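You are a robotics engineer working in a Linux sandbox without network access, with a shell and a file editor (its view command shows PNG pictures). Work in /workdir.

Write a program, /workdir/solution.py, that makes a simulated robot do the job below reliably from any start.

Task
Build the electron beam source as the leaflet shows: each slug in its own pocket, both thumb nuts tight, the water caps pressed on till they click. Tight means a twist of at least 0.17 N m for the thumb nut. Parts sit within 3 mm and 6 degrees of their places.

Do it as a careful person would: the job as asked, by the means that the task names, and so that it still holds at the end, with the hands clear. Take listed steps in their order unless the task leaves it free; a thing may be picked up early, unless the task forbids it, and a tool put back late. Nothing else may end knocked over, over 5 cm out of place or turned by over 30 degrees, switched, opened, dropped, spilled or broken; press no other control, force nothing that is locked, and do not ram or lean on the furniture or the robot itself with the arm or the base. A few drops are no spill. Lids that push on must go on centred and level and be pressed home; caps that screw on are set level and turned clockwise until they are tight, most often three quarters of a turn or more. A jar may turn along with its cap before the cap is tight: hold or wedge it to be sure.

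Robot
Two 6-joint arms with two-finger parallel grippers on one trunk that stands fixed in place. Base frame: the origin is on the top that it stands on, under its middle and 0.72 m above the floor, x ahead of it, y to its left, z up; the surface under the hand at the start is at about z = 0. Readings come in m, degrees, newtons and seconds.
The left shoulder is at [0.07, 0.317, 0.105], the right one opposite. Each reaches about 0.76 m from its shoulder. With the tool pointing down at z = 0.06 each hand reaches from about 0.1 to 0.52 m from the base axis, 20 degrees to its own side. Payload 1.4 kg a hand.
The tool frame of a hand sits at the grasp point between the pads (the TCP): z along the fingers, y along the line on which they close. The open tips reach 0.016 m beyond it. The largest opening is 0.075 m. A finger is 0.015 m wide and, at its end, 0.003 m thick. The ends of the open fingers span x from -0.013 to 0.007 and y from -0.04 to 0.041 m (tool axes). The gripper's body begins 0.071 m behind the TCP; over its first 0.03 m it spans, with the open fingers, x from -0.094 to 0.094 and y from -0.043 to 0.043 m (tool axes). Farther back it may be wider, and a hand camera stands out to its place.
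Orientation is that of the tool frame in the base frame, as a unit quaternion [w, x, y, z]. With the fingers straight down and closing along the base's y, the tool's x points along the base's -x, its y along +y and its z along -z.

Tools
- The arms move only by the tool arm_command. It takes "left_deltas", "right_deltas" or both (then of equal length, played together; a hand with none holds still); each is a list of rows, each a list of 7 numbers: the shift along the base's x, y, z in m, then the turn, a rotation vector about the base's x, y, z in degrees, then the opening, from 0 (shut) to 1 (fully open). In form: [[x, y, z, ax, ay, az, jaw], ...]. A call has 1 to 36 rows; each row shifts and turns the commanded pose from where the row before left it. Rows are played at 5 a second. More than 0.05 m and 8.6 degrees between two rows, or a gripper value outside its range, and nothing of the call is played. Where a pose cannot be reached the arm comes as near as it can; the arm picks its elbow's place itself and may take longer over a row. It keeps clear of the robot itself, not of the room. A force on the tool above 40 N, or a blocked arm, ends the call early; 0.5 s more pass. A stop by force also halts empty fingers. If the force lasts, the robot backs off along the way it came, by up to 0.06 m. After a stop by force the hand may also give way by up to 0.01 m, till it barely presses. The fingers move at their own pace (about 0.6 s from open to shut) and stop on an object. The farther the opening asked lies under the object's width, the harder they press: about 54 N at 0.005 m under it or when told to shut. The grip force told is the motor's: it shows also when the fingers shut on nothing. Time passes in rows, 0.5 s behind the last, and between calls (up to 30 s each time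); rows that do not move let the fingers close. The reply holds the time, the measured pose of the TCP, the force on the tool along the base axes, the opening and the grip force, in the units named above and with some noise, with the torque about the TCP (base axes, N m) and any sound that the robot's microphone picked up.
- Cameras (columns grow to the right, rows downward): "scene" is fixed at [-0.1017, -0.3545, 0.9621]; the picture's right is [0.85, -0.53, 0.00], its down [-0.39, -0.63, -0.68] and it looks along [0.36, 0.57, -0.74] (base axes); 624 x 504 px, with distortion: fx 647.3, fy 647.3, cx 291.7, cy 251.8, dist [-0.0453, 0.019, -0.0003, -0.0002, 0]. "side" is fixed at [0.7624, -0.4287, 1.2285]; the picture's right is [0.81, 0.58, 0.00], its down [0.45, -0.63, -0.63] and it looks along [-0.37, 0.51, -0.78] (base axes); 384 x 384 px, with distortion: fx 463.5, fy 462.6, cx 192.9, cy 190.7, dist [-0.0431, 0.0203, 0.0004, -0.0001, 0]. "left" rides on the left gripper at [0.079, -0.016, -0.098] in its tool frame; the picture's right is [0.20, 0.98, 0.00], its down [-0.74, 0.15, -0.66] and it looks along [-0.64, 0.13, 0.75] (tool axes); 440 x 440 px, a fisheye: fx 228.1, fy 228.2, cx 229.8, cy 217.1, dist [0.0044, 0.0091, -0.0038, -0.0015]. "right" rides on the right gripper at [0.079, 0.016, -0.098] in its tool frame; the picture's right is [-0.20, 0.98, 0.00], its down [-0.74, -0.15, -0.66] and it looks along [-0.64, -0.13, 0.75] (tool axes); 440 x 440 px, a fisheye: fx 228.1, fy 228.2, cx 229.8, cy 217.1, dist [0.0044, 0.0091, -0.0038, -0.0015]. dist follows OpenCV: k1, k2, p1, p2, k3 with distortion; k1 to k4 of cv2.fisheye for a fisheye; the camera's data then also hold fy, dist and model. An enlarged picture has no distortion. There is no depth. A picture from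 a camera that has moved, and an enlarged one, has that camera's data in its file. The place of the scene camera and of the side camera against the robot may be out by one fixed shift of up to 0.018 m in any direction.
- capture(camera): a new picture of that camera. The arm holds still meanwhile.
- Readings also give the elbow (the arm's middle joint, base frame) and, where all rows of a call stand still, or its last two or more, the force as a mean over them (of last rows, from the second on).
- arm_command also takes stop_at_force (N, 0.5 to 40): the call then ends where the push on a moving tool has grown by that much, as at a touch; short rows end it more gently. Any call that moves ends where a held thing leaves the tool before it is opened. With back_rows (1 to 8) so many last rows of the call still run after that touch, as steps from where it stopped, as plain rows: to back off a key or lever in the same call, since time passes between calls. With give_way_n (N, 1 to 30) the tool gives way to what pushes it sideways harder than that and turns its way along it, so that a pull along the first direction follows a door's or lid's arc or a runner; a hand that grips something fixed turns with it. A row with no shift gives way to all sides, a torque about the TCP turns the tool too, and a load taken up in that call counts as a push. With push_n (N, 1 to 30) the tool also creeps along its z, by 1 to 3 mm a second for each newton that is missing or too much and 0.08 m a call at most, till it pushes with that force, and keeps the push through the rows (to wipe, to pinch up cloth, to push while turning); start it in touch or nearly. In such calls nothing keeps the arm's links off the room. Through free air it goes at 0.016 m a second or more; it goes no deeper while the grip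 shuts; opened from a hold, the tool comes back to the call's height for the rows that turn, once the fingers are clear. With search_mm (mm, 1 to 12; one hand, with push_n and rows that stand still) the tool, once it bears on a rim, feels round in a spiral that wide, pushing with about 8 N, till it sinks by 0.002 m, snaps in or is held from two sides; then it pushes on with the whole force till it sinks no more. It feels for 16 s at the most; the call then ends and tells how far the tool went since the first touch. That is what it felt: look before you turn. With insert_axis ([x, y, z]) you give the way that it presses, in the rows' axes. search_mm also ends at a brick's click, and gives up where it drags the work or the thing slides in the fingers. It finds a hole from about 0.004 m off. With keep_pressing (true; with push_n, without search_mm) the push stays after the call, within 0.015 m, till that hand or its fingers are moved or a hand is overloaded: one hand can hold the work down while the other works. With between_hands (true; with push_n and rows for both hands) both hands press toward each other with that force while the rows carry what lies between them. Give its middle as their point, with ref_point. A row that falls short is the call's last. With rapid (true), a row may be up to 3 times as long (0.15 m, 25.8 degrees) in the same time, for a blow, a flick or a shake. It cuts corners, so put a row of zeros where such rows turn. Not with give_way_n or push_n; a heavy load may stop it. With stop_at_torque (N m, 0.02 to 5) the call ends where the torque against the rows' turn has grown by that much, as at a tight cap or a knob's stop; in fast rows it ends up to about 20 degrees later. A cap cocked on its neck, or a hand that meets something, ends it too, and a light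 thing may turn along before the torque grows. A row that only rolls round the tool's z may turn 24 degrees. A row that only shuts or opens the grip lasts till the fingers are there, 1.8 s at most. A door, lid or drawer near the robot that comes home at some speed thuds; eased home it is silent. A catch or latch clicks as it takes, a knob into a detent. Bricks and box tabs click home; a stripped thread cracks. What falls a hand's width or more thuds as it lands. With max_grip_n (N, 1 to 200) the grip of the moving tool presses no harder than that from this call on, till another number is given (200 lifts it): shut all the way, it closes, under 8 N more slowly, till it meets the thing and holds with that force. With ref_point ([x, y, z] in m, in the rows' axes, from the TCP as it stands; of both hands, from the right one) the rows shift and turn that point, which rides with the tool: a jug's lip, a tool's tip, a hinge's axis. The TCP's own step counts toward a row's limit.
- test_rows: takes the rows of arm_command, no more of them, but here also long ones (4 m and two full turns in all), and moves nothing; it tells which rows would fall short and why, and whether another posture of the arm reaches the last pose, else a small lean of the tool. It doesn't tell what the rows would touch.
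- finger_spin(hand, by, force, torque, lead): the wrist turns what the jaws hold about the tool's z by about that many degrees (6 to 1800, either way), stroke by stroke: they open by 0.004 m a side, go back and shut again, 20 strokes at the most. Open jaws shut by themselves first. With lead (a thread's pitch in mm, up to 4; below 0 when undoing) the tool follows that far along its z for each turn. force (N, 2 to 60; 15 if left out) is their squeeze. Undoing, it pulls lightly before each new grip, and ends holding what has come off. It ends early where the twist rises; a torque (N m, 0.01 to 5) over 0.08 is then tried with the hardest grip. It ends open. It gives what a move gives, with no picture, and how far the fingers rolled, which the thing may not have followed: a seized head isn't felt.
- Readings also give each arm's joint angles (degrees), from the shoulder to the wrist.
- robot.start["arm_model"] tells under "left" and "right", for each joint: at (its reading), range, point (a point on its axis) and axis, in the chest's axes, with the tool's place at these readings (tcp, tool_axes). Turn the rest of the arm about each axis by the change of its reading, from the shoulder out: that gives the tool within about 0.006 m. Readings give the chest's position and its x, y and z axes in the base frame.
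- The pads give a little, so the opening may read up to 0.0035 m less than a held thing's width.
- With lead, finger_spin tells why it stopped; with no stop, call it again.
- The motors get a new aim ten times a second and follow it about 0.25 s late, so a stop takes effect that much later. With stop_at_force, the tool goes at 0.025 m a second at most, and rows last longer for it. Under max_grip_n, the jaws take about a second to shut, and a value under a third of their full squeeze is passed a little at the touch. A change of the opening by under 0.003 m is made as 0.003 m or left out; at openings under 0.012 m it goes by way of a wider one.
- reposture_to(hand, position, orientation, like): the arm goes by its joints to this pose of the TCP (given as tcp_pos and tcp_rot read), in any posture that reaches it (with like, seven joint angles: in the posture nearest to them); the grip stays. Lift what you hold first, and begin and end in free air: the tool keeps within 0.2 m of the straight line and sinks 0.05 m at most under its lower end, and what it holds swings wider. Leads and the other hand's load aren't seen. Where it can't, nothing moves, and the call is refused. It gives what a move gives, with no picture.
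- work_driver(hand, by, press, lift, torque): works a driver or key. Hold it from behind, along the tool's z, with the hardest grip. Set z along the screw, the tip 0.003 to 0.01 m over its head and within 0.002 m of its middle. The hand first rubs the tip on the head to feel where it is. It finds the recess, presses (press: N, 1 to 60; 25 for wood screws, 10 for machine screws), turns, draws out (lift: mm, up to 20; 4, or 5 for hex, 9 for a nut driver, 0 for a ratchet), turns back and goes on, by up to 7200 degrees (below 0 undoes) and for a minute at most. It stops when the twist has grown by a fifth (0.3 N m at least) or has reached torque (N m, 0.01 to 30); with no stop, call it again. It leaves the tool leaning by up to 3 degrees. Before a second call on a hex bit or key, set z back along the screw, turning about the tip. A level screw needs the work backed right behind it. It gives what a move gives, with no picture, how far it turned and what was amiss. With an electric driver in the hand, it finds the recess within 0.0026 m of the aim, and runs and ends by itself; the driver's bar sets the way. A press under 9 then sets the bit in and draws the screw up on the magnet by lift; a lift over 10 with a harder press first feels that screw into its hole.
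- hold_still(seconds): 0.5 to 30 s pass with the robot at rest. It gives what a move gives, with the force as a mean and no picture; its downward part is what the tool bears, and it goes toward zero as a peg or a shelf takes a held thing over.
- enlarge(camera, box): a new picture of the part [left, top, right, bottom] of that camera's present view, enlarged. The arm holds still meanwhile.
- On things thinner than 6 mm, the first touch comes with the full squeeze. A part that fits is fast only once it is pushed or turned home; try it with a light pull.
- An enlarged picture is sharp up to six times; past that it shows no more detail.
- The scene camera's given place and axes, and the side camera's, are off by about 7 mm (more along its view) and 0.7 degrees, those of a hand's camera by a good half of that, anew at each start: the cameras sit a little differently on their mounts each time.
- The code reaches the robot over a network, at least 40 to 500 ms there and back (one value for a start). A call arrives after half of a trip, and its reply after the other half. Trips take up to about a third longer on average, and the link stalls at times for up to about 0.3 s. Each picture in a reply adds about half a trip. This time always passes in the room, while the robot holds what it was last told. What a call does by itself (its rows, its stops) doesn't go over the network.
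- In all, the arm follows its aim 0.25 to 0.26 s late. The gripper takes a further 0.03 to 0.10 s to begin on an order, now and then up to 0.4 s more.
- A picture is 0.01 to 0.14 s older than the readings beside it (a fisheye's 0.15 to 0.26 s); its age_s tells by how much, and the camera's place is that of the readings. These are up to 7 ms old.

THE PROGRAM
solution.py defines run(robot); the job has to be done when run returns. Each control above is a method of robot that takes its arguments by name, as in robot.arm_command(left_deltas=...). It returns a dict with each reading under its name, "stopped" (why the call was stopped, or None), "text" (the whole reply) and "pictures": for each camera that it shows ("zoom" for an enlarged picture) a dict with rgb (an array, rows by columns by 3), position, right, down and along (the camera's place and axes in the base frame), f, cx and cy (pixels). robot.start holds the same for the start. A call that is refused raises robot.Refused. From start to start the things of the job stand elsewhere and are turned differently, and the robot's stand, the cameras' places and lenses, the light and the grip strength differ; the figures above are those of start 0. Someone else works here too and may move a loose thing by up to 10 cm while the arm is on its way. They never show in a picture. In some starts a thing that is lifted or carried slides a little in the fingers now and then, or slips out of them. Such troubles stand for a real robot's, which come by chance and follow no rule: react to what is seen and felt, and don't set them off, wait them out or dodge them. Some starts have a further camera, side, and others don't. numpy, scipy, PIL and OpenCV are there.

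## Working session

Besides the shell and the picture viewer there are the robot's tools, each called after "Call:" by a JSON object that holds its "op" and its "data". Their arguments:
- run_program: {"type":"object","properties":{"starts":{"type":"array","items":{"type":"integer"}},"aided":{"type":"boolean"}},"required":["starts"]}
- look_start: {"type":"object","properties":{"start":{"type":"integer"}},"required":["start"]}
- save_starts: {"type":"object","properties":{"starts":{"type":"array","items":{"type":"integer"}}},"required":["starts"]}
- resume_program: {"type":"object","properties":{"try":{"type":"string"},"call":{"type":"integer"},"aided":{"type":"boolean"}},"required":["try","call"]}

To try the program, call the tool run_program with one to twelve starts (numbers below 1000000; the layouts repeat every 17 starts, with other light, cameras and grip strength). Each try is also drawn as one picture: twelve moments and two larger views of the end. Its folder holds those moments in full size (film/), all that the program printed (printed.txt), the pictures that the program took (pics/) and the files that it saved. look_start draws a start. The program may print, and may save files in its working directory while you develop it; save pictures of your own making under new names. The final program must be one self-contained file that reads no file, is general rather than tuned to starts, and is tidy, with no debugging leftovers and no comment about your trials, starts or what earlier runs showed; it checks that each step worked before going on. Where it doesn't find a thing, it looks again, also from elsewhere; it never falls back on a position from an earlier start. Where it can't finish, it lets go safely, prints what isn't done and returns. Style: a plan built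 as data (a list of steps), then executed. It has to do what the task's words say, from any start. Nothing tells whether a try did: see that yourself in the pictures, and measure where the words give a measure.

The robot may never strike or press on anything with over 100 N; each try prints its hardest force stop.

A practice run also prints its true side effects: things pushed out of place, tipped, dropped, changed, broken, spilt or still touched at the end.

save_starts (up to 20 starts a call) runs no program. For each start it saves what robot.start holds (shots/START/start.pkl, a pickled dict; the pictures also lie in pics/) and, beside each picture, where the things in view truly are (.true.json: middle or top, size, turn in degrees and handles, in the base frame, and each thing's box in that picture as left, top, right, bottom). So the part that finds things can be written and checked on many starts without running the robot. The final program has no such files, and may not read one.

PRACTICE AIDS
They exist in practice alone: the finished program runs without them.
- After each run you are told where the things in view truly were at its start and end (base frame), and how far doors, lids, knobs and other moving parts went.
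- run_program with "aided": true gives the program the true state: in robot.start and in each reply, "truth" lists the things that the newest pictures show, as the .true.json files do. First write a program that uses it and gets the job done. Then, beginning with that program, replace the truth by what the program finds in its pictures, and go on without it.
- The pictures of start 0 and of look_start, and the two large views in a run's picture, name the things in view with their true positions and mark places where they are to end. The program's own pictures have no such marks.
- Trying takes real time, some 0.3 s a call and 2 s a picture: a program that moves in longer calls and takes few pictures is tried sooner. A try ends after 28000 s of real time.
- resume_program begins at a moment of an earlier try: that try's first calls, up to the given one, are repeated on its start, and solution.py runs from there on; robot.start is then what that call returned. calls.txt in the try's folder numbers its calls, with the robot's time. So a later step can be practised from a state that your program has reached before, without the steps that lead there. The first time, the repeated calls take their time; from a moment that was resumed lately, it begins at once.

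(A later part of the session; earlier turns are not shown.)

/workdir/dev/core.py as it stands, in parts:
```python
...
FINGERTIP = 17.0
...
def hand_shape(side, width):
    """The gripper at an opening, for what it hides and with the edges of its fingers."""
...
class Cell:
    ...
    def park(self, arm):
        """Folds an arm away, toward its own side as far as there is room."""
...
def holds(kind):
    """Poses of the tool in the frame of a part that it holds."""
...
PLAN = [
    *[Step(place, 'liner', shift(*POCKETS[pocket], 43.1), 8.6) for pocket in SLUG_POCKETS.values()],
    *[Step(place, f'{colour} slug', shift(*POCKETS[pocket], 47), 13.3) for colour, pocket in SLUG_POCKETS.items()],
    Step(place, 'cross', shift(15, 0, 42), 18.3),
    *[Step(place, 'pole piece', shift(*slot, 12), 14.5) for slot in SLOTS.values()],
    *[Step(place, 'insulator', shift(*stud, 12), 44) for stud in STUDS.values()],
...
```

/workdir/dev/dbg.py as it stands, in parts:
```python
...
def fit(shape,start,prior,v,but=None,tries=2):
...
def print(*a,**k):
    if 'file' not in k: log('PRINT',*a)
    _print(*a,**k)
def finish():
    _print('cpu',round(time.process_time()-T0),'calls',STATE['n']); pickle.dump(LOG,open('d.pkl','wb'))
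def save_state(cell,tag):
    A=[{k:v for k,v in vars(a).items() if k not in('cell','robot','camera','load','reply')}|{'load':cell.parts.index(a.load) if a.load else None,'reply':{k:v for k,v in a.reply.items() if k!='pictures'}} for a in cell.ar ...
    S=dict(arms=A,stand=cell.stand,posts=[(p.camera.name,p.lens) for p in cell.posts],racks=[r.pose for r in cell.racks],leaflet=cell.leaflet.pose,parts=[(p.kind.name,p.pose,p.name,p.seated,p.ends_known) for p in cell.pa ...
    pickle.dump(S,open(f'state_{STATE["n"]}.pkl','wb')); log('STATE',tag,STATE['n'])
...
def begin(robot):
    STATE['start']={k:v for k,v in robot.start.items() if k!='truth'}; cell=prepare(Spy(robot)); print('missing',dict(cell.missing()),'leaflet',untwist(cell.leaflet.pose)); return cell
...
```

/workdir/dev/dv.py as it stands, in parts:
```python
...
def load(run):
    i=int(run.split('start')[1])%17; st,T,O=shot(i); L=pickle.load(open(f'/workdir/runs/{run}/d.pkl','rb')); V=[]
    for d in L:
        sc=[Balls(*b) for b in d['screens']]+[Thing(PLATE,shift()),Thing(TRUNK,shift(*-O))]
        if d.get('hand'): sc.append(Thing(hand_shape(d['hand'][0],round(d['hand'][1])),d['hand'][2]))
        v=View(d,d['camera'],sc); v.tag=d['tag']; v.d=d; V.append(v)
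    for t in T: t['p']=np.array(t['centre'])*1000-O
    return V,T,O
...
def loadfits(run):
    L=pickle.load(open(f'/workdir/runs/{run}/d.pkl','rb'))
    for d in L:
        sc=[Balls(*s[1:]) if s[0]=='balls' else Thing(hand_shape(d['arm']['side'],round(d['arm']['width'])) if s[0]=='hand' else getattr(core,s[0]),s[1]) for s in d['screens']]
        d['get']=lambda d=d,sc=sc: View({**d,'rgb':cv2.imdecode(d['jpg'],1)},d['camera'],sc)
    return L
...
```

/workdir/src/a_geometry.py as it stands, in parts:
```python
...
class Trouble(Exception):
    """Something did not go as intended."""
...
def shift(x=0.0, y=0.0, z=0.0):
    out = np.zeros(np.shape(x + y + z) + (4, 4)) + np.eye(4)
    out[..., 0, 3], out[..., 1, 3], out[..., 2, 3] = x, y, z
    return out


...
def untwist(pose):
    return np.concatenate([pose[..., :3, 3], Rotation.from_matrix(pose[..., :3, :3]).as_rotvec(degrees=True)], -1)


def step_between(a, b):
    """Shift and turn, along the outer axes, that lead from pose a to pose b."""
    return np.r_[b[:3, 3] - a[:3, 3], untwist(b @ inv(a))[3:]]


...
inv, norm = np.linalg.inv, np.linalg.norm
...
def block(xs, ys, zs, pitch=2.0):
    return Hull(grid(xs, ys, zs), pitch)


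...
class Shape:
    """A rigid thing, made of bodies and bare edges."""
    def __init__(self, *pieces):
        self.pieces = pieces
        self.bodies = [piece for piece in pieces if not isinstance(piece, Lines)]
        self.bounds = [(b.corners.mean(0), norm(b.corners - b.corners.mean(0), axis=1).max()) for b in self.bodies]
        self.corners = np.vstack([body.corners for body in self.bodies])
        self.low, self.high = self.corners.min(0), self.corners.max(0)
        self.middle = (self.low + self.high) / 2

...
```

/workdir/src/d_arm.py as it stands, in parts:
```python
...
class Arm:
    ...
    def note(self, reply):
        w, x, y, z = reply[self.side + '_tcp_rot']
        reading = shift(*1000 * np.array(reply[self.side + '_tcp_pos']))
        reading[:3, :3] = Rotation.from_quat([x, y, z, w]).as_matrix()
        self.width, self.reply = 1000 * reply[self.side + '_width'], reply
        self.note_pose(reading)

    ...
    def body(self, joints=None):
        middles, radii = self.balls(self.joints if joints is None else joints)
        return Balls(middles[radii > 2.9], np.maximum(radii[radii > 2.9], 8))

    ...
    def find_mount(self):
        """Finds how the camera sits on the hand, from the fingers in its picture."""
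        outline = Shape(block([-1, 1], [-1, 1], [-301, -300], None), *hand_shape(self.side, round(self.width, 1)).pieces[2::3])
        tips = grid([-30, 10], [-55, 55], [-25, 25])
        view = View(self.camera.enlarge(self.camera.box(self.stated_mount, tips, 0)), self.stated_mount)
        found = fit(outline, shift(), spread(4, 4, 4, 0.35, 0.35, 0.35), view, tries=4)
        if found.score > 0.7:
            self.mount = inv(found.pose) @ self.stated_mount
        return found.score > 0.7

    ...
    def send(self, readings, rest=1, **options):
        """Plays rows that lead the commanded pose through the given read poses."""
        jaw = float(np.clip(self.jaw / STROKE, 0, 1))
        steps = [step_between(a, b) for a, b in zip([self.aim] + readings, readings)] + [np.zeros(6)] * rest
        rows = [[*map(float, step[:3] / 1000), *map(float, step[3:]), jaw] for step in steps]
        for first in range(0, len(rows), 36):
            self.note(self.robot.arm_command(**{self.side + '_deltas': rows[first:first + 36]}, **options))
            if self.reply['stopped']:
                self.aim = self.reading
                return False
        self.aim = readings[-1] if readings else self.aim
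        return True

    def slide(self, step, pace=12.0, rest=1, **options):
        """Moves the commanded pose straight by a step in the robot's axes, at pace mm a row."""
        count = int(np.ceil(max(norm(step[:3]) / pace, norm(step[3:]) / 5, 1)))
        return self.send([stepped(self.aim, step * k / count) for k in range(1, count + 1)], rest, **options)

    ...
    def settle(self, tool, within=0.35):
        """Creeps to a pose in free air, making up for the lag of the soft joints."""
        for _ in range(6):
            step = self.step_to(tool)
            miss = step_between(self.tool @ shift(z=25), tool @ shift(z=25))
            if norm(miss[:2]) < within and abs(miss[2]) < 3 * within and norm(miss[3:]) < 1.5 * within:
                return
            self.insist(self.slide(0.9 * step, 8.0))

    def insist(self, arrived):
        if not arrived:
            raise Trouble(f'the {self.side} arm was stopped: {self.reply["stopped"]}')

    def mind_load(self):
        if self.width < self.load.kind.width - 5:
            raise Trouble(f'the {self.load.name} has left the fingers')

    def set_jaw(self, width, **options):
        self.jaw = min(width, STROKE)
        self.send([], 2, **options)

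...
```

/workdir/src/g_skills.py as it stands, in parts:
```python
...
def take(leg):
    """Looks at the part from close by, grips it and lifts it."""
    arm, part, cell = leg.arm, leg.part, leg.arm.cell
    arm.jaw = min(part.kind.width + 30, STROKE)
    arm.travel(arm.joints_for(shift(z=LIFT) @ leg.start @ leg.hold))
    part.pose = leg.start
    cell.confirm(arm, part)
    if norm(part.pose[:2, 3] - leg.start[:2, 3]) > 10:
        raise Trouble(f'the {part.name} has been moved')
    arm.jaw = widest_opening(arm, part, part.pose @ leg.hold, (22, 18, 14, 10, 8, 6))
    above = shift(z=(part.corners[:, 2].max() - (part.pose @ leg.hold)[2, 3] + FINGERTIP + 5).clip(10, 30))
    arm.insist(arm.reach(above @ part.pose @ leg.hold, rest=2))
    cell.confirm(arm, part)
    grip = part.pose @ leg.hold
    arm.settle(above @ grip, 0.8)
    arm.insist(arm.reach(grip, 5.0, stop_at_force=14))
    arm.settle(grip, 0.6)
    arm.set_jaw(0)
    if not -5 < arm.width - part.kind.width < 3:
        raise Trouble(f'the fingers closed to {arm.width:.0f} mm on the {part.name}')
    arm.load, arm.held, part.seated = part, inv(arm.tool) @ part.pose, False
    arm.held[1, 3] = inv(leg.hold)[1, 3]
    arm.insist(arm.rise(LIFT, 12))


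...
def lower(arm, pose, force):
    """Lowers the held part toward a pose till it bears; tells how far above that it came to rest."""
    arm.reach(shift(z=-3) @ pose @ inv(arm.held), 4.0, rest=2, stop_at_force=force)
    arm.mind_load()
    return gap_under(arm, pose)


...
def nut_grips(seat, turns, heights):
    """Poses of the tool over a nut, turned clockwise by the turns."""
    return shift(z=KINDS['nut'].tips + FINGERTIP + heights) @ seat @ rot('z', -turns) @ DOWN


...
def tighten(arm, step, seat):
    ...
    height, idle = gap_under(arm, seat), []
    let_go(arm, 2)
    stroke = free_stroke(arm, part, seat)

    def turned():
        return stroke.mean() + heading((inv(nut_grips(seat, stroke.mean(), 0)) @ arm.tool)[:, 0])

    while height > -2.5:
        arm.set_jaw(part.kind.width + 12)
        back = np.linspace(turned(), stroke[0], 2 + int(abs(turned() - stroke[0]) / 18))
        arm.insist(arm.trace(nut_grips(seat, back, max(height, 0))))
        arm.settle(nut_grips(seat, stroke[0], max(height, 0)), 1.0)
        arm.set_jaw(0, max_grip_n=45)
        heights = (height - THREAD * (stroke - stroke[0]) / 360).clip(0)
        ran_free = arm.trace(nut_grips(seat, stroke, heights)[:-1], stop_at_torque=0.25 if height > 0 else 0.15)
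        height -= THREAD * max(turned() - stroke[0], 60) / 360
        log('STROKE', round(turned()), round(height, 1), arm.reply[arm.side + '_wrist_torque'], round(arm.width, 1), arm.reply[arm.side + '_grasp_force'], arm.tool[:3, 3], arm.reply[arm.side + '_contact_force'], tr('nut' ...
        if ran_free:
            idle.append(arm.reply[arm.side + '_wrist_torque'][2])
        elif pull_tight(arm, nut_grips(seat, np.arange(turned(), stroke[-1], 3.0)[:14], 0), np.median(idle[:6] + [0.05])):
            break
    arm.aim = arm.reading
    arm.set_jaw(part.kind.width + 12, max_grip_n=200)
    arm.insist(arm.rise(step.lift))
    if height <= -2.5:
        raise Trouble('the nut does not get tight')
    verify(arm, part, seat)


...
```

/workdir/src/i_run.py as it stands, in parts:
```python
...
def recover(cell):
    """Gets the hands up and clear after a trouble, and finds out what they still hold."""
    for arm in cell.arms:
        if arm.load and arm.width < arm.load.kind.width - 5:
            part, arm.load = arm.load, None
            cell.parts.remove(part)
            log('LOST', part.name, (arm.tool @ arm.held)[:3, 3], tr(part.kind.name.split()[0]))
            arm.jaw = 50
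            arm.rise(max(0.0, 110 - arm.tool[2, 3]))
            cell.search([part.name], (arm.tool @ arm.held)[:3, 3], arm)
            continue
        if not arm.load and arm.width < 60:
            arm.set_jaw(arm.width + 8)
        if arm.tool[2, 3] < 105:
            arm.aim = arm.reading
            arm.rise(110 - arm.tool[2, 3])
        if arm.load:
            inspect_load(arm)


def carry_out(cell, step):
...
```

View /workdir/pics/a.png

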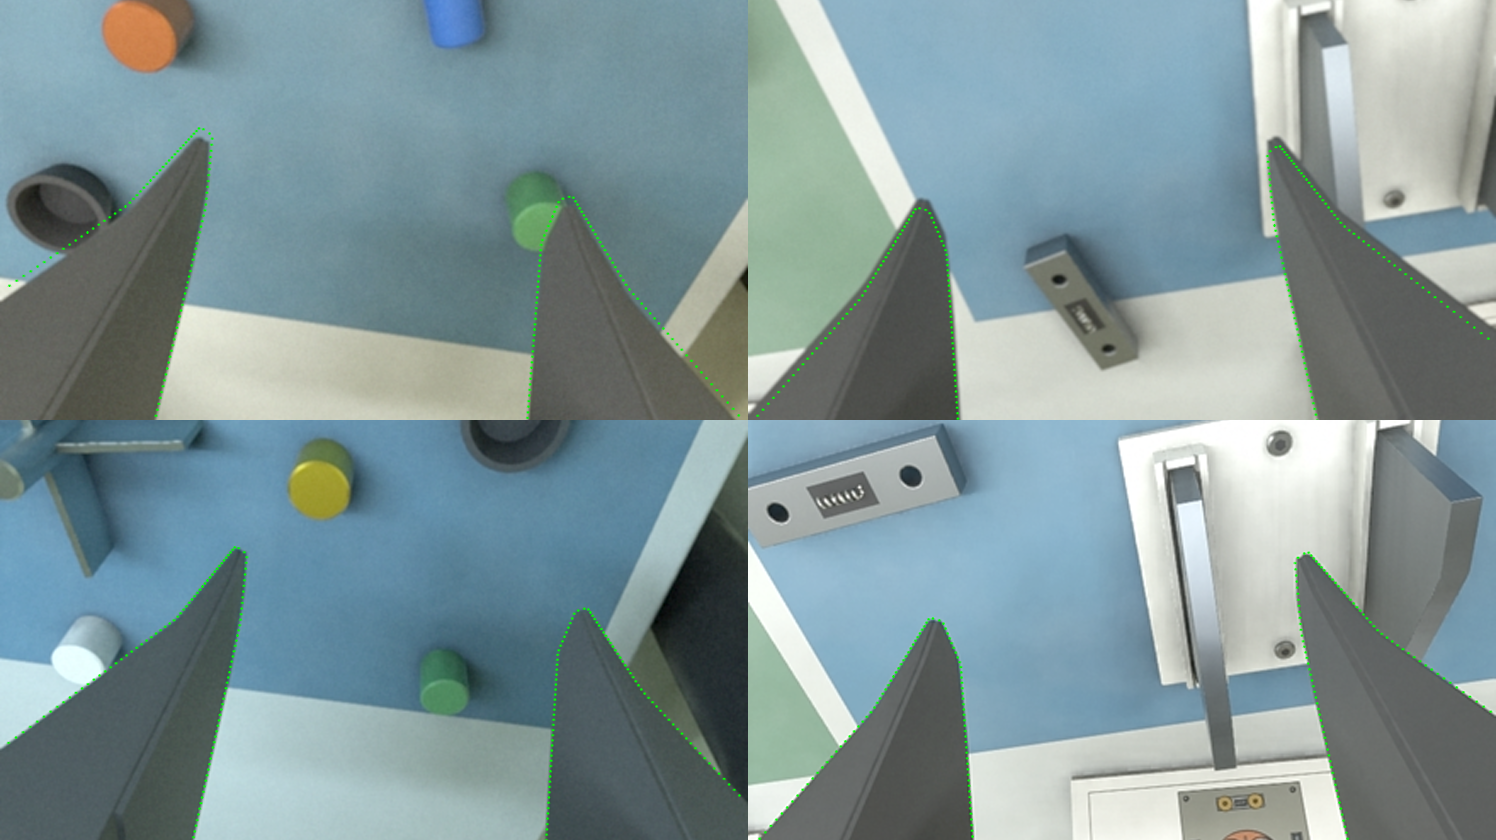

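```bash
cd /workdir/src; python - <<'E'
def sub(f,a,b,n=1):
    s=open(f).read(); assert s.count(a)>=1,(f,a); open(f,'w').write(s.replace(a,b) if n==0 else s.replace(a,b,n))
sub('a_geometry.py',"self.corners = np.vstack([body.corners for body in self.bodies])","self.corners = np.vstack([body.corners for body in self.bodies] or [piece.fixed[:, :3] for piece in pieces])")
sub('d_arm.py',"Shape(block([-1, 1], [-1, 1], [-301, -300], None), *hand_shape","Shape(*hand_shape")
sub('g_skills.py',"stop_at_torque=0.25 if height > 0 else 0.15)","stop_at_torque=0.35 if height > 1.5 else 0.25 if height > -0.7 else 0.15)")
sub('g_skills.py',"KINDS['nut'].tips + FINGERTIP + heights","5 + FINGERTIP + heights")
sub('g_skills.py',"""        arm.set_jaw(0, max_grip_n=45)
""","""        arm.set_jaw(0)
        arm.mind(part)
""")
sub('g_skills.py',"arm.set_jaw(part.kind.width + 12, max_grip_n=200)","arm.set_jaw(part.kind.width + 12)")
sub('g_skills.py',"arm.mind_load()","arm.mind(arm.load)",0)
sub('g_skills.py',"""    if not -5 < arm.width - part.kind.width < 3:
        raise Trouble(f'the fingers closed to {arm.width:.0f} mm on the {part.name}')
""","""    arm.mind(part)
""")
sub('d_arm.py',"""    def mind_load(self):
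        if self.width < self.load.kind.width - 5:
            raise Trouble(f'the {self.load.name} has left the fingers')
""","""    def holds(self, part):
        return -5 < self.width - part.kind.width < 3

    def mind(self, part):
        if not self.holds(part):
            raise Trouble(f'the fingers are {self.width:.0f} mm apart, so they do not hold the {part.name}')
""")
sub('i_run.py',"arm.load and arm.width < arm.load.kind.width - 5","arm.load and not arm.holds(arm.load)")
sub('d_arm.py',"""            self.note(self.robot.arm_command(**{self.side + '_deltas': rows[first:first + 36]}, **options))
""","""            try:
                self.note(self.robot.arm_command(**{self.side + '_deltas': rows[first:first + 36]}, **options))
            except self.robot.Refused as refusal:
                raise Trouble(f'a move was refused: {refusal}') from None
""")
sub('d_arm.py',"""            self.insist(self.slide(0.9 * step, 8.0))
""","""            self.insist(self.slide(0.9 * step, 8.0))
            if norm(step_between(self.aim, self.reading)[:3]) > 14:
                raise Trouble(f'the {self.side} hand is held up by something')
""")
E
cd ../dev; python mk.py; cat > t12.py <<'E'
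from dv import *
for r in ('012_start1','011_start5'):
    L=loadfits(r)
    for d,side in zip([d for d in L if d['who']=='find_mount'],('left','right')):
        f=fit(Shape(*hand_shape(side,75.1).pieces[2::3]),shift(),d['prior'],d['get'](),tries=4); print(untwist(f.pose),f.score)
E
python t12.py; cat > x7.py <<'E'
def run(robot):
    try:
        cell=begin(robot); print('grip',robot.start['left_grasp_force'])
        for k in range(len(PLAN)): save_state(cell,k); carry_out(cell,PLAN[k])
        for arm in cell.arms: cell.park(arm)
        print('all done')
    except Trouble as e: print('gave up',e)
    finally: finish()
E
python mk.py dbg.py x7.py
```

```text
[ 1.62 -1.7  -2.82 -0.72 -0.17  0.32] 0.9213749723167224
[-0.76 -2.39  3.52  0.33  0.04  0.3 ] 0.9565800308330832
[ 0.55  3.75  6.46 -0.02 -0.18 -0.04] 0.9347955323404498
[ 2.17  2.43 -1.8   0.03  0.13  0.01] 0.9457287888369131
```

Call:
{"op": "run_program", "data": {"starts": [1,0,11,6], "aided": true}}

```text
start 1: the program ran to its end; ended at 367 s after 236 calls; force stops 0; side effects: none; picture: runs/020_start1/film.png
truly, at the start (base frame, m): crucible liner middle [0.205, -0.057, 0.009], turned 11.0 degrees; copper slug middle [0.407, 0.22, 0.012], turned -86.0 degrees; crucible liner middle [0.486, 0.183, 0.009], turned -22.0 degrees; alumina slug middle [0.199, 0.092, 0.012], turned -80.0 degrees; crucible liner middle [0.269, 0.307, 0.009], turned 16.0 degrees; nitride slug middle [0.34, 0.169, 0.012], turned -175.0 degrees; crucible liner middle [0.265, 0.385, 0.009], turned 85.0 degrees; chromia slug middle [0.45, 0.364, 0.012], turned 158.0 degrees; divider cross middle [0.163, 0.187, 0.026], turned 0.0 degrees; pole piece middle [0.455, -0.155, 0.038], turned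 -90.0 degrees; pole piece middle [0.455, -0.225, 0.038], turned 90.0 degrees; ceramic insulator middle [0.511, -0.075, 0.009], turned 150.0 degrees; ceramic insulator middle [0.196, -0.16, 0.009], turned -77.0 degrees; emitter block middle [0.534, -0.334, 0.007], turned -166.0 degrees; thumb nut middle [0.274, -0.243, 0.007], turned -67.0 degrees; thumb nut middle [0.218, -0.108, 0.007], turned 94.0 degrees
truly, at the end (base frame, m): crucible liner middle [0.335, 0.0, 0.052], turned 64.0 degrees; copper slug middle [0.407, 0.22, 0.012], turned -86.0 degrees; crucible liner middle [0.334, 0.05, 0.052], turned -128.0 degrees; alumina slug middle [0.199, 0.092, 0.012], turned -80.0 degrees; crucible liner middle [0.384, 0.0, 0.051], turned 90.0 degrees; nitride slug middle [0.385, 0.001, 0.059], turned 162.0 degrees; crucible liner middle [0.384, 0.05, 0.052], turned 88.0 degrees; chromia slug middle [0.384, 0.051, 0.059], turned 106.0 degrees; divider cross middle [0.163, 0.187, 0.026], turned 0.0 degrees; pole piece middle [0.455, -0.155, 0.038], turned -90.0 degrees; pole piece middle [0.455, -0.225, 0.038], turned 90.0 degrees; ceramic insulator middle [0.511, -0.075, 0.009], turned 150.0 degrees; ceramic insulator middle [0.196, -0.16, 0.009], turned -77.0 degrees; emitter block middle [0.534, -0.334, 0.007], turned -166.0 degrees; thumb nut middle [0.274, -0.243, 0.007], turned -67.0 degrees; thumb nut middle [0.218, -0.108, 0.007], turned 94.0 degrees
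missing {} leaflet [219.5 -44.2   0.    0.    0.    3.2]
grip 0.2
white slug: no way is found to bring the white slug to its place
white slug: no way is found to bring the white slug to its place
white slug: no way is found to bring the white slug to its place
white slug: no way is found to bring the white slug to its place
white slug: no way is found to bring the white slug to its place
white slug: no way is found to bring the white slug to its place
white slug: no way is found to bring the white slug to its place
white slug: no way is found to bring the white slug to its place
white slug: no way is found to bring the white slug to its place
white slug: no way is found to bring the white slug to its place
white slug: no way is found to bring the white slug to its place
white slug: no way is found to bring the white slug to its place
gave up too many tries
cpu 44 calls 236

start 0: the program ran to its end; ended at 2194 s after 1409 calls; force stops 0; side effects: none; picture: runs/020_start0/film.png
truly, at the start (base frame, m): crucible liner middle [0.452, 0.61, 0.009], turned -100.0 degrees; copper slug middle [0.315, 0.649, 0.012], turned -141.0 degrees; crucible liner middle [0.199, 0.286, 0.009], turned 119.0 degrees; alumina slug middle [0.203, 0.439, 0.012], turned -143.0 degrees; crucible liner middle [0.066, 0.688, 0.009], turned 26.0 degrees; nitride slug middle [0.385, 0.663, 0.012], turned 68.0 degrees; crucible liner middle [0.318, 0.732, 0.009], turned -101.0 degrees; chromia slug middle [0.343, 0.458, 0.012], turned -47.0 degrees; divider cross middle [0.309, 0.556, 0.026], turned 11.0 degrees; pole piece middle [0.455, 0.145, 0.038], turned -90.0 degrees; pole piece middle [0.455, 0.075, 0.038], turned 90.0 degrees; ceramic insulator middle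 [0.305, -0.021, 0.009], turned -143.0 degrees; ceramic insulator middle [0.389, -0.108, 0.009], turned 91.0 degrees; emitter block middle [0.485, 0.235, 0.007], turned -86.0 degrees; thumb nut middle [0.507, -0.015, 0.007], turned 11.0 degrees; thumb nut middle [0.317, 0.106, 0.007], turned -125.0 degrees
truly, at the end (base frame, m): crucible liner middle [0.335, 0.35, 0.051], turned -104.0 degrees; copper slug middle [0.335, 0.351, 0.059], turned 146.0 degrees; crucible liner middle [0.335, 0.3, 0.051], turned 88.0 degrees; alumina slug middle [0.334, 0.3, 0.059], turned 85.0 degrees; crucible liner middle [0.385, 0.35, 0.051], turned -153.0 degrees; nitride slug middle [0.384, 0.302, 0.059], turned -38.0 degrees; crucible liner middle [0.385, 0.3, 0.051], turned -168.0 degrees; chromia slug middle [0.384, 0.35, 0.059], turned -75.0 degrees; divider cross middle [0.359, 0.325, 0.068], turned -90.0 degrees; pole piece middle [0.36, 0.41, 0.045], turned -90.0 degrees; pole piece middle [0.36, 0.24, 0.045], turned -90.0 degrees; ceramic insulator middle [0.252, 0.351, 0.021], turned -43.0 degrees; ceramic insulator middle [0.252, 0.299, 0.021], turned 43.0 degrees; emitter block middle [0.252, 0.325, 0.037], turned 90.0 degrees; thumb nut middle [0.252, 0.299, 0.051], turned 61.0 degrees; thumb nut middle [0.252, 0.351, 0.051], turned -83.0 degrees
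missing {} leaflet [203.5  95.2   0.    0.    0.    3.3]
grip 0.1
liner: the liner was not where it had been
liner: the left hand is held up by something
pole piece: the pole piece sits 3 mm and 1 degrees off
blue cap: the blue cap sits 3 mm and 1 degrees off
blue cap: the left hand is held up by something
blue cap: the blue cap sits 4 mm and 0 degrees off
blue cap: the left hand is held up by something
blue cap: the blue cap sits 4 mm and 0 degrees off
blue cap: the blue cap sits 4 mm and 0 degrees off
blue cap: the hand cannot reach there
blue cap: the blue cap sits 4 mm and 0 degrees off
blue cap: the blue cap sits 4 mm and 0 degrees off
blue cap: the blue cap sits 3 mm and 1 degrees off
blue cap: the blue cap sits 4 mm and 2 degrees off
gave up too many tries
cpu 70 calls 1409

start 11: the program ran to its end; ended at 402 s after 225 calls; force stops 0; side effects: none; picture: runs/020_start11/film.png
truly, at the start (base frame, m): crucible liner middle [0.284, 0.281, 0.009], turned -154.0 degrees; copper slug middle [0.382, 0.052, 0.012], turned -124.0 degrees; crucible liner middle [0.268, 0.207, 0.009], turned -80.0 degrees; alumina slug middle [0.087, -0.053, 0.012], turned 33.0 degrees; crucible liner middle [0.259, 0.061, 0.009], turned 66.0 degrees; nitride slug middle [-0.025, 0.266, 0.012], turned -168.0 degrees; crucible liner middle [0.105, 0.009, 0.009], turned -178.0 degrees; chromia slug middle [0.389, 0.282, 0.012], turned -170.0 degrees; divider cross middle [0.368, 0.162, 0.026], turned 101.0 degrees; pole piece middle [0.355, -0.255, 0.038], turned -90.0 degrees; pole piece middle [0.355, -0.325, 0.038], turned 90.0 degrees; ceramic insulator middle [0.118, -0.4, 0.009], turned -134.0 degrees; ceramic insulator middle [0.411, -0.097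, 0.009], turned 85.0 degrees; emitter block middle [0.053, -0.15, 0.007], turned -104.0 degrees; thumb nut middle [0.312, -0.392, 0.007], turned 47.0 degrees; thumb nut middle [0.182, -0.192, 0.007], turned -174.0 degrees
truly, at the end (base frame, m): crucible liner middle [0.234, -0.05, 0.052], turned 58.0 degrees; copper slug middle [0.382, 0.052, 0.012], turned -124.0 degrees; crucible liner middle [0.234, -0.1, 0.052], turned -125.0 degrees; alumina slug middle [0.087, -0.053, 0.012], turned 33.0 degrees; crucible liner middle [0.284, -0.05, 0.052], turned 148.0 degrees; nitride slug middle [-0.025, 0.266, 0.012], turned -168.0 degrees; crucible liner middle [0.284, -0.1, 0.052], turned -110.0 degrees; chromia slug middle [0.285, -0.05, 0.059], turned 135.0 degrees; divider cross middle [0.368, 0.162, 0.026], turned 101.0 degrees; pole piece middle [0.355, -0.255, 0.038], turned -90.0 degrees; pole piece middle [0.355, -0.325, 0.038], turned 90.0 degrees; ceramic insulator middle [0.118, -0.4, 0.009], turned -134.0 degrees; ceramic insulator middle [0.411, -0.097, 0.009], turned 85.0 degrees; emitter block middle [0.053, -0.15, 0.007], turned -104.0 degrees; thumb nut middle [0.312, -0.392, 0.007], turned 47.0 degrees; thumb nut middle [0.182, -0.192, 0.007], turned -174.0 degrees
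missing {} leaflet [216.6  27.1   0.    0.    0.    4.1]
grip 0.2
yellow slug: the left arm finds no clear way
yellow slug: the left arm finds no clear way
yellow slug: the left arm finds no clear way
yellow slug: the left arm finds no clear way
yellow slug: the left arm finds no clear way
yellow slug: the left arm finds no clear way
yellow slug: the left arm finds no clear way
yellow slug: the left arm finds no clear way
yellow slug: the left arm finds no clear way
yellow slug: the left arm finds no clear way
yellow slug: the left arm finds no clear way
yellow slug: the left arm finds no clear way
gave up too many tries
cpu 112 calls 225

start 6: the program ran to its end; ended at 449 s after 278 calls; force stops 0; side effects: none; picture: runs/020_start6/film.png
truly, at the start (base frame, m): crucible liner middle [0.064, 0.094, 0.009], turned 28.0 degrees; copper slug middle [0.351, 0.115, 0.012], turned 36.0 degrees; crucible liner middle [0.195, 0.257, 0.009], turned 2.0 degrees; alumina slug middle [0.22, 0.351, 0.012], turned 81.0 degrees; crucible liner middle [0.457, 0.016, 0.009], turned 98.0 degrees; nitride slug middle [0.347, 0.182, 0.012], turned 131.0 degrees; crucible liner middle [0.265, 0.102, 0.009], turned -74.0 degrees; chromia slug middle [0.284, 0.207, 0.012], turned -51.0 degrees; divider cross middle [0.475, 0.275, 0.026], turned 135.0 degrees; pole piece middle [0.405, -0.205, 0.038], turned -90.0 degrees; pole piece middle [0.405, -0.275, 0.038], turned 90.0 degrees; ceramic insulator middle [0.203, 0.126, 0.009], turned 90.0 degrees; ceramic insulator middle [0.502, -0.275, 0.009], turned 133.0 degrees; emitter block middle [0.257, -0.375, 0.007], turned -102.0 degrees; thumb nut middle [0.393, -0.351, 0.007], turned 142.0 degrees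; thumb nut middle [0.14, -0.233, 0.007], turned 132.0 degrees
truly, at the end (base frame, m): crucible liner middle [0.335, -0.051, 0.052], turned -58.0 degrees; copper slug middle [0.351, 0.115, 0.012], turned 36.0 degrees; crucible liner middle [0.285, 0.001, 0.052], turned -52.0 degrees; alumina slug middle [0.22, 0.351, 0.012], turned 81.0 degrees; crucible liner middle [0.284, -0.05, 0.052], turned 109.0 degrees; nitride slug middle [0.347, 0.182, 0.012], turned 131.0 degrees; crucible liner middle [0.335, 0.001, 0.052], turned 25.0 degrees; chromia slug middle [0.284, 0.207, 0.012], turned -51.0 degrees; divider cross middle [0.475, 0.275, 0.026], turned 135.0 degrees; pole piece middle [0.405, -0.205, 0.038], turned -90.0 degrees; pole piece middle [0.405, -0.275, 0.038], turned 90.0 degrees; ceramic insulator middle [0.203, 0.126, 0.009], turned 90.0 degrees; ceramic insulator middle [0.502, -0.275, 0.009], turned 133.0 degrees; emitter block middle [0.257, -0.375, 0.007], turned -102.0 degrees; thumb nut middle [0.393, -0.351, 0.007], turned 142.0 degrees; thumb nut middle [0.14, -0.233, 0.007], turned 132.0 degrees
missing {'blue cap': 1} leaflet [231.1   0.3   0.    0.    0.   -0.1]
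grip 0.2
liner: the liner was not where it had been
green slug: no way is found to bring the green slug to its place
green slug: no way is found to bring the green slug to its place
green slug: no way is found to bring the green slug to its place
green slug: no way is found to bring the green slug to its place
green slug: no way is found to bring the green slug to its place
green slug: no way is found to bring the green slug to its place
green slug: no way is found to bring the green slug to its place
green slug: no way is found to bring the green slug to its place
green slug: no way is found to bring the green slug to its place
green slug: no way is found to bring the green slug to its place
green slug: no way is found to bring the green slug to its place
green slug: no way is found to bring the green slug to its place
gave up too many tries
cpu 58 calls 278
```

```bash
cd /workdir/runs; ls -d 020*
```

```text
020_start0
020_start1
020_start11
020_start6
```

```bash
cd /workdir/runs; ls -l --time-style=full-iso 020*/film.png 020*/solution.py | cut -c30-; cd 020_start0; grep -h "GAP\|LOCATE\|PRINT\|PULL\|PRESS\|CAP \[\|TEXT.*\(click\|sound\)" log.txt | cut -c1-190 | head -110
```

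```text
176 1970-01-01 00:00:00.000000000 +0000 020_start0/film.png
255 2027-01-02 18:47:00.326212098 +0000 020_start0/solution.py
356 1970-01-01 00:00:00.000000000 +0000 020_start1/film.png
255 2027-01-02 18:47:00.026507636 +0000 020_start1/solution.py
379 1970-01-01 00:00:00.000000000 +0000 020_start11/film.png
255 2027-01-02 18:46:58.606323130 +0000 020_start11/solution.py
896 1970-01-01 00:00:00.000000000 +0000 020_start6/film.png
255 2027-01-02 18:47:00.199622636 +0000 020_start6/solution.py
[66 t110] PRINT missing {} leaflet [203.5  95.2   0.    0.    0.    3.3]
[66 t110] PRINT grip 0.1
[70 t117] PRINT liner: the liner was not where it had been
[98 t160] GAP liner -0.3
[103 t164] LOCATE liner [-0.5 -0.5  0.1  0.1  0.1 -0. ] 0.97 0.88
[132 t208] GAP liner 4.0
[133 t225] GAP felt liner -1.5
[138 t230] LOCATE liner [ 0.3 -0.1 -0.1 -3.3 -0.1  0.4] 0.88 0.8
[143 t239] PRINT liner: the left hand is held up by something
[172 t281] GAP liner -0.4
[177 t285] LOCATE liner [-0.3  0.2  0.2  0.2 -0.1  0.1] 0.95 0.89
[208 t329] GAP liner 0.4
[213 t333] LOCATE liner [ 0.1 -0.1  0.5  0.   0.1 -0. ] 0.87 0.86
[247 t378] GAP green slug -0.3
[252 t382] LOCATE green slug [-1.  -0.4  0.3 -3.   2.4  0. ] 0.86 0.85
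[282 t425] GAP yellow slug 0.1
[287 t429] LOCATE yellow slug [-1.2  0.2  0.  -1.4 -2.5  0. ] 0.95 0.81
[312 t470] GAP white slug -0.2
[317 t474] LOCATE white slug [-1.1 -0.3  0.2 -0.   0.2  0. ] 0.91 0.79
[345 t514] GAP orange slug 0.3
[350 t518] LOCATE orange slug [-0.2  1.3  0.4  0.  -0.8 -0. ] 0.86 0.76
[376 t558] GAP cross 0.6
[381 t562] LOCATE cross [-0.9 -0.1  0.3  0.1  0.1  0. ] 0.82 0.94
[402 t595] GAP pole piece -0.6
[407 t600] LOCATE pole piece [-0.4  0.1  0.3 -0.2  0.1 -0.1] 0.83 0.67
[450 t680] GAP pole piece -0.4
[455 t684] LOCATE pole piece [ 1.9  1.2 -2.3  0.5 -1.  -0.3] 0.74 0.62
[455 t684] PRINT pole piece: the pole piece sits 3 mm and 1 degrees off
[486 t724] GAP pole piece 0.0
[491 t728] LOCATE pole piece [ 0.1 -0.6  0.2 -0.1 -0.  -0.1] 0.78 0.71
[520 t772] GAP insulator 0.9
[525 t777] LOCATE insulator [ 0.   0.2  1.3  0.2 -0.3 -0. ] 0.95 0.83
[573 t864] GAP insulator 0.6
[578 t869] LOCATE insulator [-0.2 -0.4  0.6 -0.  -0.   0.1] 0.89 0.84
[599 t904] GAP emitter 0.2
[604 t908] LOCATE emitter [ 0.4  1.2 -0.6  3.6 -0.6  0.4] 0.85 0.94
[627 t944] GAP nut 6.2
[697 t1101] PULL [0.0, -0.04, -0.03, 0.0, -0.06] 0.05 [([0.507, -0.015, 0.007], 11.0, 0), ([0.252, 0.351, 0.051], -80.0, 0)]
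[712 t1123] PULL [0.0, 0.17, 0.22, 0.32, 0.26, 0.19, 0.13, 0.13, 0.19, 0.34, 0.46] 0.05 [([0.507, -0.015, 0.007], 11.0, 0), ([0.252, 0.351, 0.051], -83.0, 0)]
[716 t1126] LOCATE nut [-0.2  0.3  0.7  0.6  0.5 -0.2] 0.88 0.98
[768 t1219] GAP nut 6.0
[784 t1247] PULL [0.0, 0.0, -0.03, 0.02, 0.0] 0.05 [([0.252, 0.299, 0.056], -169.0, 0), ([0.252, 0.351, 0.051], -83.0, 0)]
[853 t1401] PULL [0.0, 0.21, 0.16, 0.15, 0.14, 0.23, 0.42] 0.04 [([0.252, 0.299, 0.051], 61.0, 0), ([0.252, 0.351, 0.051], -83.0, 0)]
[857 t1404] LOCATE nut [-0.1  0.6  0.1  0.9  0.2 -0.2] 0.86 0.99
[910 t1497] GAP blue cap 15.6
[911 t1501] GAP felt blue cap 1.9
[916 t1505] LOCATE blue cap [-1.9 -0.5  2.1 -0.4  1.4 -0.1] 0.78 1.0
[923 t1517] PRESS [ 1.9  0.8 22.7] [1.78, 0.29, 6.63] {'stopped': None, 'time': 1517.2}
[924 t1519] PRESS [ 1.8  0.8 21.7] [1.45, -0.05, 10.72] {'stopped': None, 'time': 1518.6}
[925 t1520] PRESS [ 2.   0.8 21.5] [0.25, -0.35, 10.29] {'stopped': None, 'time': 1520.0}
[926 t1521] PRESS [ 2.4  0.7 20. ] [0.45, -0.89, 15.78] {'stopped': None, 'time': 1521.3, 'heard': 'snap'}
[927 t1523] PRESS [ 2.   0.8 19.5] [0.35, -0.69, 17.87] {'stopped': None, 'time': 1522.7}
[928 t1524] PRESS [ 1.   0.7 18.7] [0.01, -1.46, 23.18] {'stopped': None, 'time': 1524.1}
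[929 t1526] PRESS [ 0.9  0.5 18.2] [-1.07, -1.77, 24.25] {'stopped': None, 'time': 1525.5}
[930 t1527] PRESS [ 0.2 -0.3 16.7] [-1.52, -2.02, 26.07] {'stopped': None, 'time': 1526.9}
[931 t1528] PRESS [ 0.3 -0.9 14.4] [-1.1, -1.74, 27.43] {'stopped': None, 'time': 1528.2}
[932 t1530] PRESS [-0.2 -1.  12.8] [-1.03, -2.12, 29.79] {'stopped': None, 'time': 1529.6}
[933 t1531] PRESS [-0.3 -1.  12.3] [-0.86, -2.58, 33.92] {'stopped': None, 'time': 1531.0}
[934 t1532] PRESS [-0.2 -1.1 11.8] [-1.32, -2.58, 37.68] {'stopped': None, 'time': 1532.3}
[937 t1534] LOCATE blue cap [-1.2 -0.7  2.9  0.4 -0.6 -0.3] 0.76 1.0
[937 t1534] PRINT blue cap: the blue cap sits 3 mm and 1 degrees off
[972 t1579] GAP blue cap 19.5
[973 t1597] GAP felt blue cap 3.3
[978 t1603] LOCATE blue cap [-1.6 -0.3  2.9  0.2 -1.  -0. ] 0.76 1.0
[981 t1610] PRINT blue cap: the left hand is held up by something
[1011 t1650] GAP blue cap 4.9
[1016 t1655] LOCATE blue cap [-1.5 -0.3  3.7  0.2 -0.5 -0.1] 0.76 1.0
[1026 t1670] PRESS [-1.7 -0.3 21.9] [0.46, -0.06, 2.92] {'stopped': None, 'time': 1670.2}
[1027 t1672] PRESS [-1.8  0.2 21.5] [1.42, -0.18, 7.21] {'stopped': None, 'time': 1671.6}
[1028 t1673] PRESS [-2.2  0.8 21. ] [0.94, -1.66, 10.94] {'stopped': None, 'time': 1672.9}
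[1029 t1674] PRESS [-1.7  0.8 20.4] [0.07, -1.94, 14.5] {'stopped': None, 'time': 1674.3}
[1030 t1676] PRESS [-2.1  0.4 19.4] [-0.21, -1.93, 13.44] {'stopped': None, 'time': 1675.7, 'heard': 'snap'}
[1031 t1677] PRESS [-2.   0.4 18.8] [-0.54, -2.74, 19.29] {'stopped': None, 'time': 1677.0}
[1032 t1678] PRESS [-2.2  0.4 18. ] [-1.9, -3.71, 22.66] {'stopped': None, 'time': 1678.4}
[1033 t1680] PRESS [-3.   0.3 16.1] [-2.47, -4.68, 24.84] {'stopped': None, 'time': 1679.7}
[1034 t1681] PRESS [-4.2  0.1 14.3] [-1.8, -4.74, 26.29] {'stopped': None, 'time': 1681.1}
[1035 t1682] PRESS [-4.1  0.2 13.2] [-1.78, -4.44, 26.68] {'stopped': None, 'time': 1682.5}
[1036 t1684] PRESS [-4.5  0.2 11.9] [-2.09, -5.69, 30.89] {'stopped': None, 'time': 1683.8}
[1037 t1685] PRESS [-4.7  0.4 11.4] [-2.21, -6.51, 35.77] {'stopped': None, 'time': 1685.2}
[1040 t1687] LOCATE blue cap [-0.8  1.9  3.2 -0.3 -0.2 -0. ] 0.66 1.0
[1040 t1687] PRINT blue cap: the blue cap sits 4 mm and 0 degrees off
[1066 t1724] GAP blue cap 19.3
[1067 t1742] GAP felt blue cap 3.2
[1072 t1748] LOCATE blue cap [-1.6 -0.4  2.8 -0.  -0.4 -0. ] 0.77 1.0
[1075 t1754] PRINT blue cap: the left hand is held up by something
[1103 t1790] GAP blue cap 5.2
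[1108 t1794] LOCATE blue cap [-2.7 -1.   5.9 -0.6  2.6  0.7] 0.72 1.0
[1114 t1803] PRESS [ 1.6 -1.3 24.5] [-0.11, -0.33, 0.33] {'stopped': None, 'time': 1803.1}
[1115 t1804] PRESS [ 0.7 -1.1 23. ] [1.37, 0.38, 5.22] {'stopped': None, 'time': 1804.5}
[1116 t1806] PRESS [ 0.4 -1.5 22.1] [1.18, 1.42, 8.46] {'stopped': None, 'time': 1805.9}
[1117 t1807] PRESS [ 0.9 -1.6 21.8] [0.95, 0.72, 12.36] {'stopped': None, 'time': 1807.3}
[1118 t1809] PRESS [ 1.1 -1.6 21.4] [-0.28, 1.14, 13.66] {'stopped': None, 'time': 1808.6}
[1119 t1810] PRESS [ 0.8 -1.3 20.1] [-0.56, 1.48, 18.27] {'stopped': None, 'time': 1810.0, 'heard': 'snap'}
[1120 t1811] PRESS [ 0.6 -1.2 19.4] [-2.35, 1.46, 20.84] {'stopped': None, 'time': 1811.4}
[1121 t1813] PRESS [ 0.2 -0.2 18.1] [-1.92, 2.64, 24.75] {'stopped': None, 'time': 1812.7}
[1122 t1814] PRESS [-0.   0.7 15.8] [-2.41, 1.96, 26.74] {'stopped': None, 'time': 1814.1}
[1123 t1816] PRESS [ 0.   1.2 13.9] [-2.33, 2.67, 27.68] {'stopped': None, 'time': 1815.5}
[1124 t1817] PRESS [ 0.3  1.2 13. ] [-2.66, 2.2, 30.85] {'stopped': None, 'time': 1816.9}
[1125 t1818] PRESS [ 0.1  1.2 12.5] [-3.04, 3.21, 36.17] {'stopped': None, 'time': 1818.2}
[1128 t1820] LOCATE blue cap [-1.9  0.   3.1 -0.2  0.1  0.1] 0.76 1.0
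[1128 t1820] PRINT blue cap: the blue cap sits 4 mm and 0 degrees off
[1158 t1861] GAP blue cap 3.7
[1163 t1866] LOCATE blue cap [-1.8 -0.3  3.  -0.1 -0.   0. ] 0.74 1.0
[1169 t1875] PRESS [-1.4 -0.9 21. ] [-1.48, -0.19, 1.54] {'stopped': None, 'time': 1875.4}
[1170 t1877] PRESS [-2.2 -0.6 20.4] [0.99, -0.95, 9.1] {'stopped': None, 'time': 1876.8}
[1171 t1878] PRESS [-2.7 -0.2 19.8] [-0.04, -1.29, 11.23] {'stopped': None, 'time': 1878.2}
[1172 t1880] PRESS [-2.9 -0.2 19.5] [0.44, -1.67, 14.0] {'stopped': None, 'time': 1879.6}
[1173 t1881] PRESS [-2.9 -0.1 18.9] [-0.47, -2.05, 19.01] {'stopped': None, 'time': 1881.0}
[1174 t1882] PRESS [-3.2  0.1 18.5] [-0.93, -3.89, 21.35] {'stopped': None, 'time': 1882.3}
[1175 t1884] PRESS [-3.2 -0.1 17.9] [-2.13, -4.37, 24.23] {'stopped': None, 'time': 1883.7}
```

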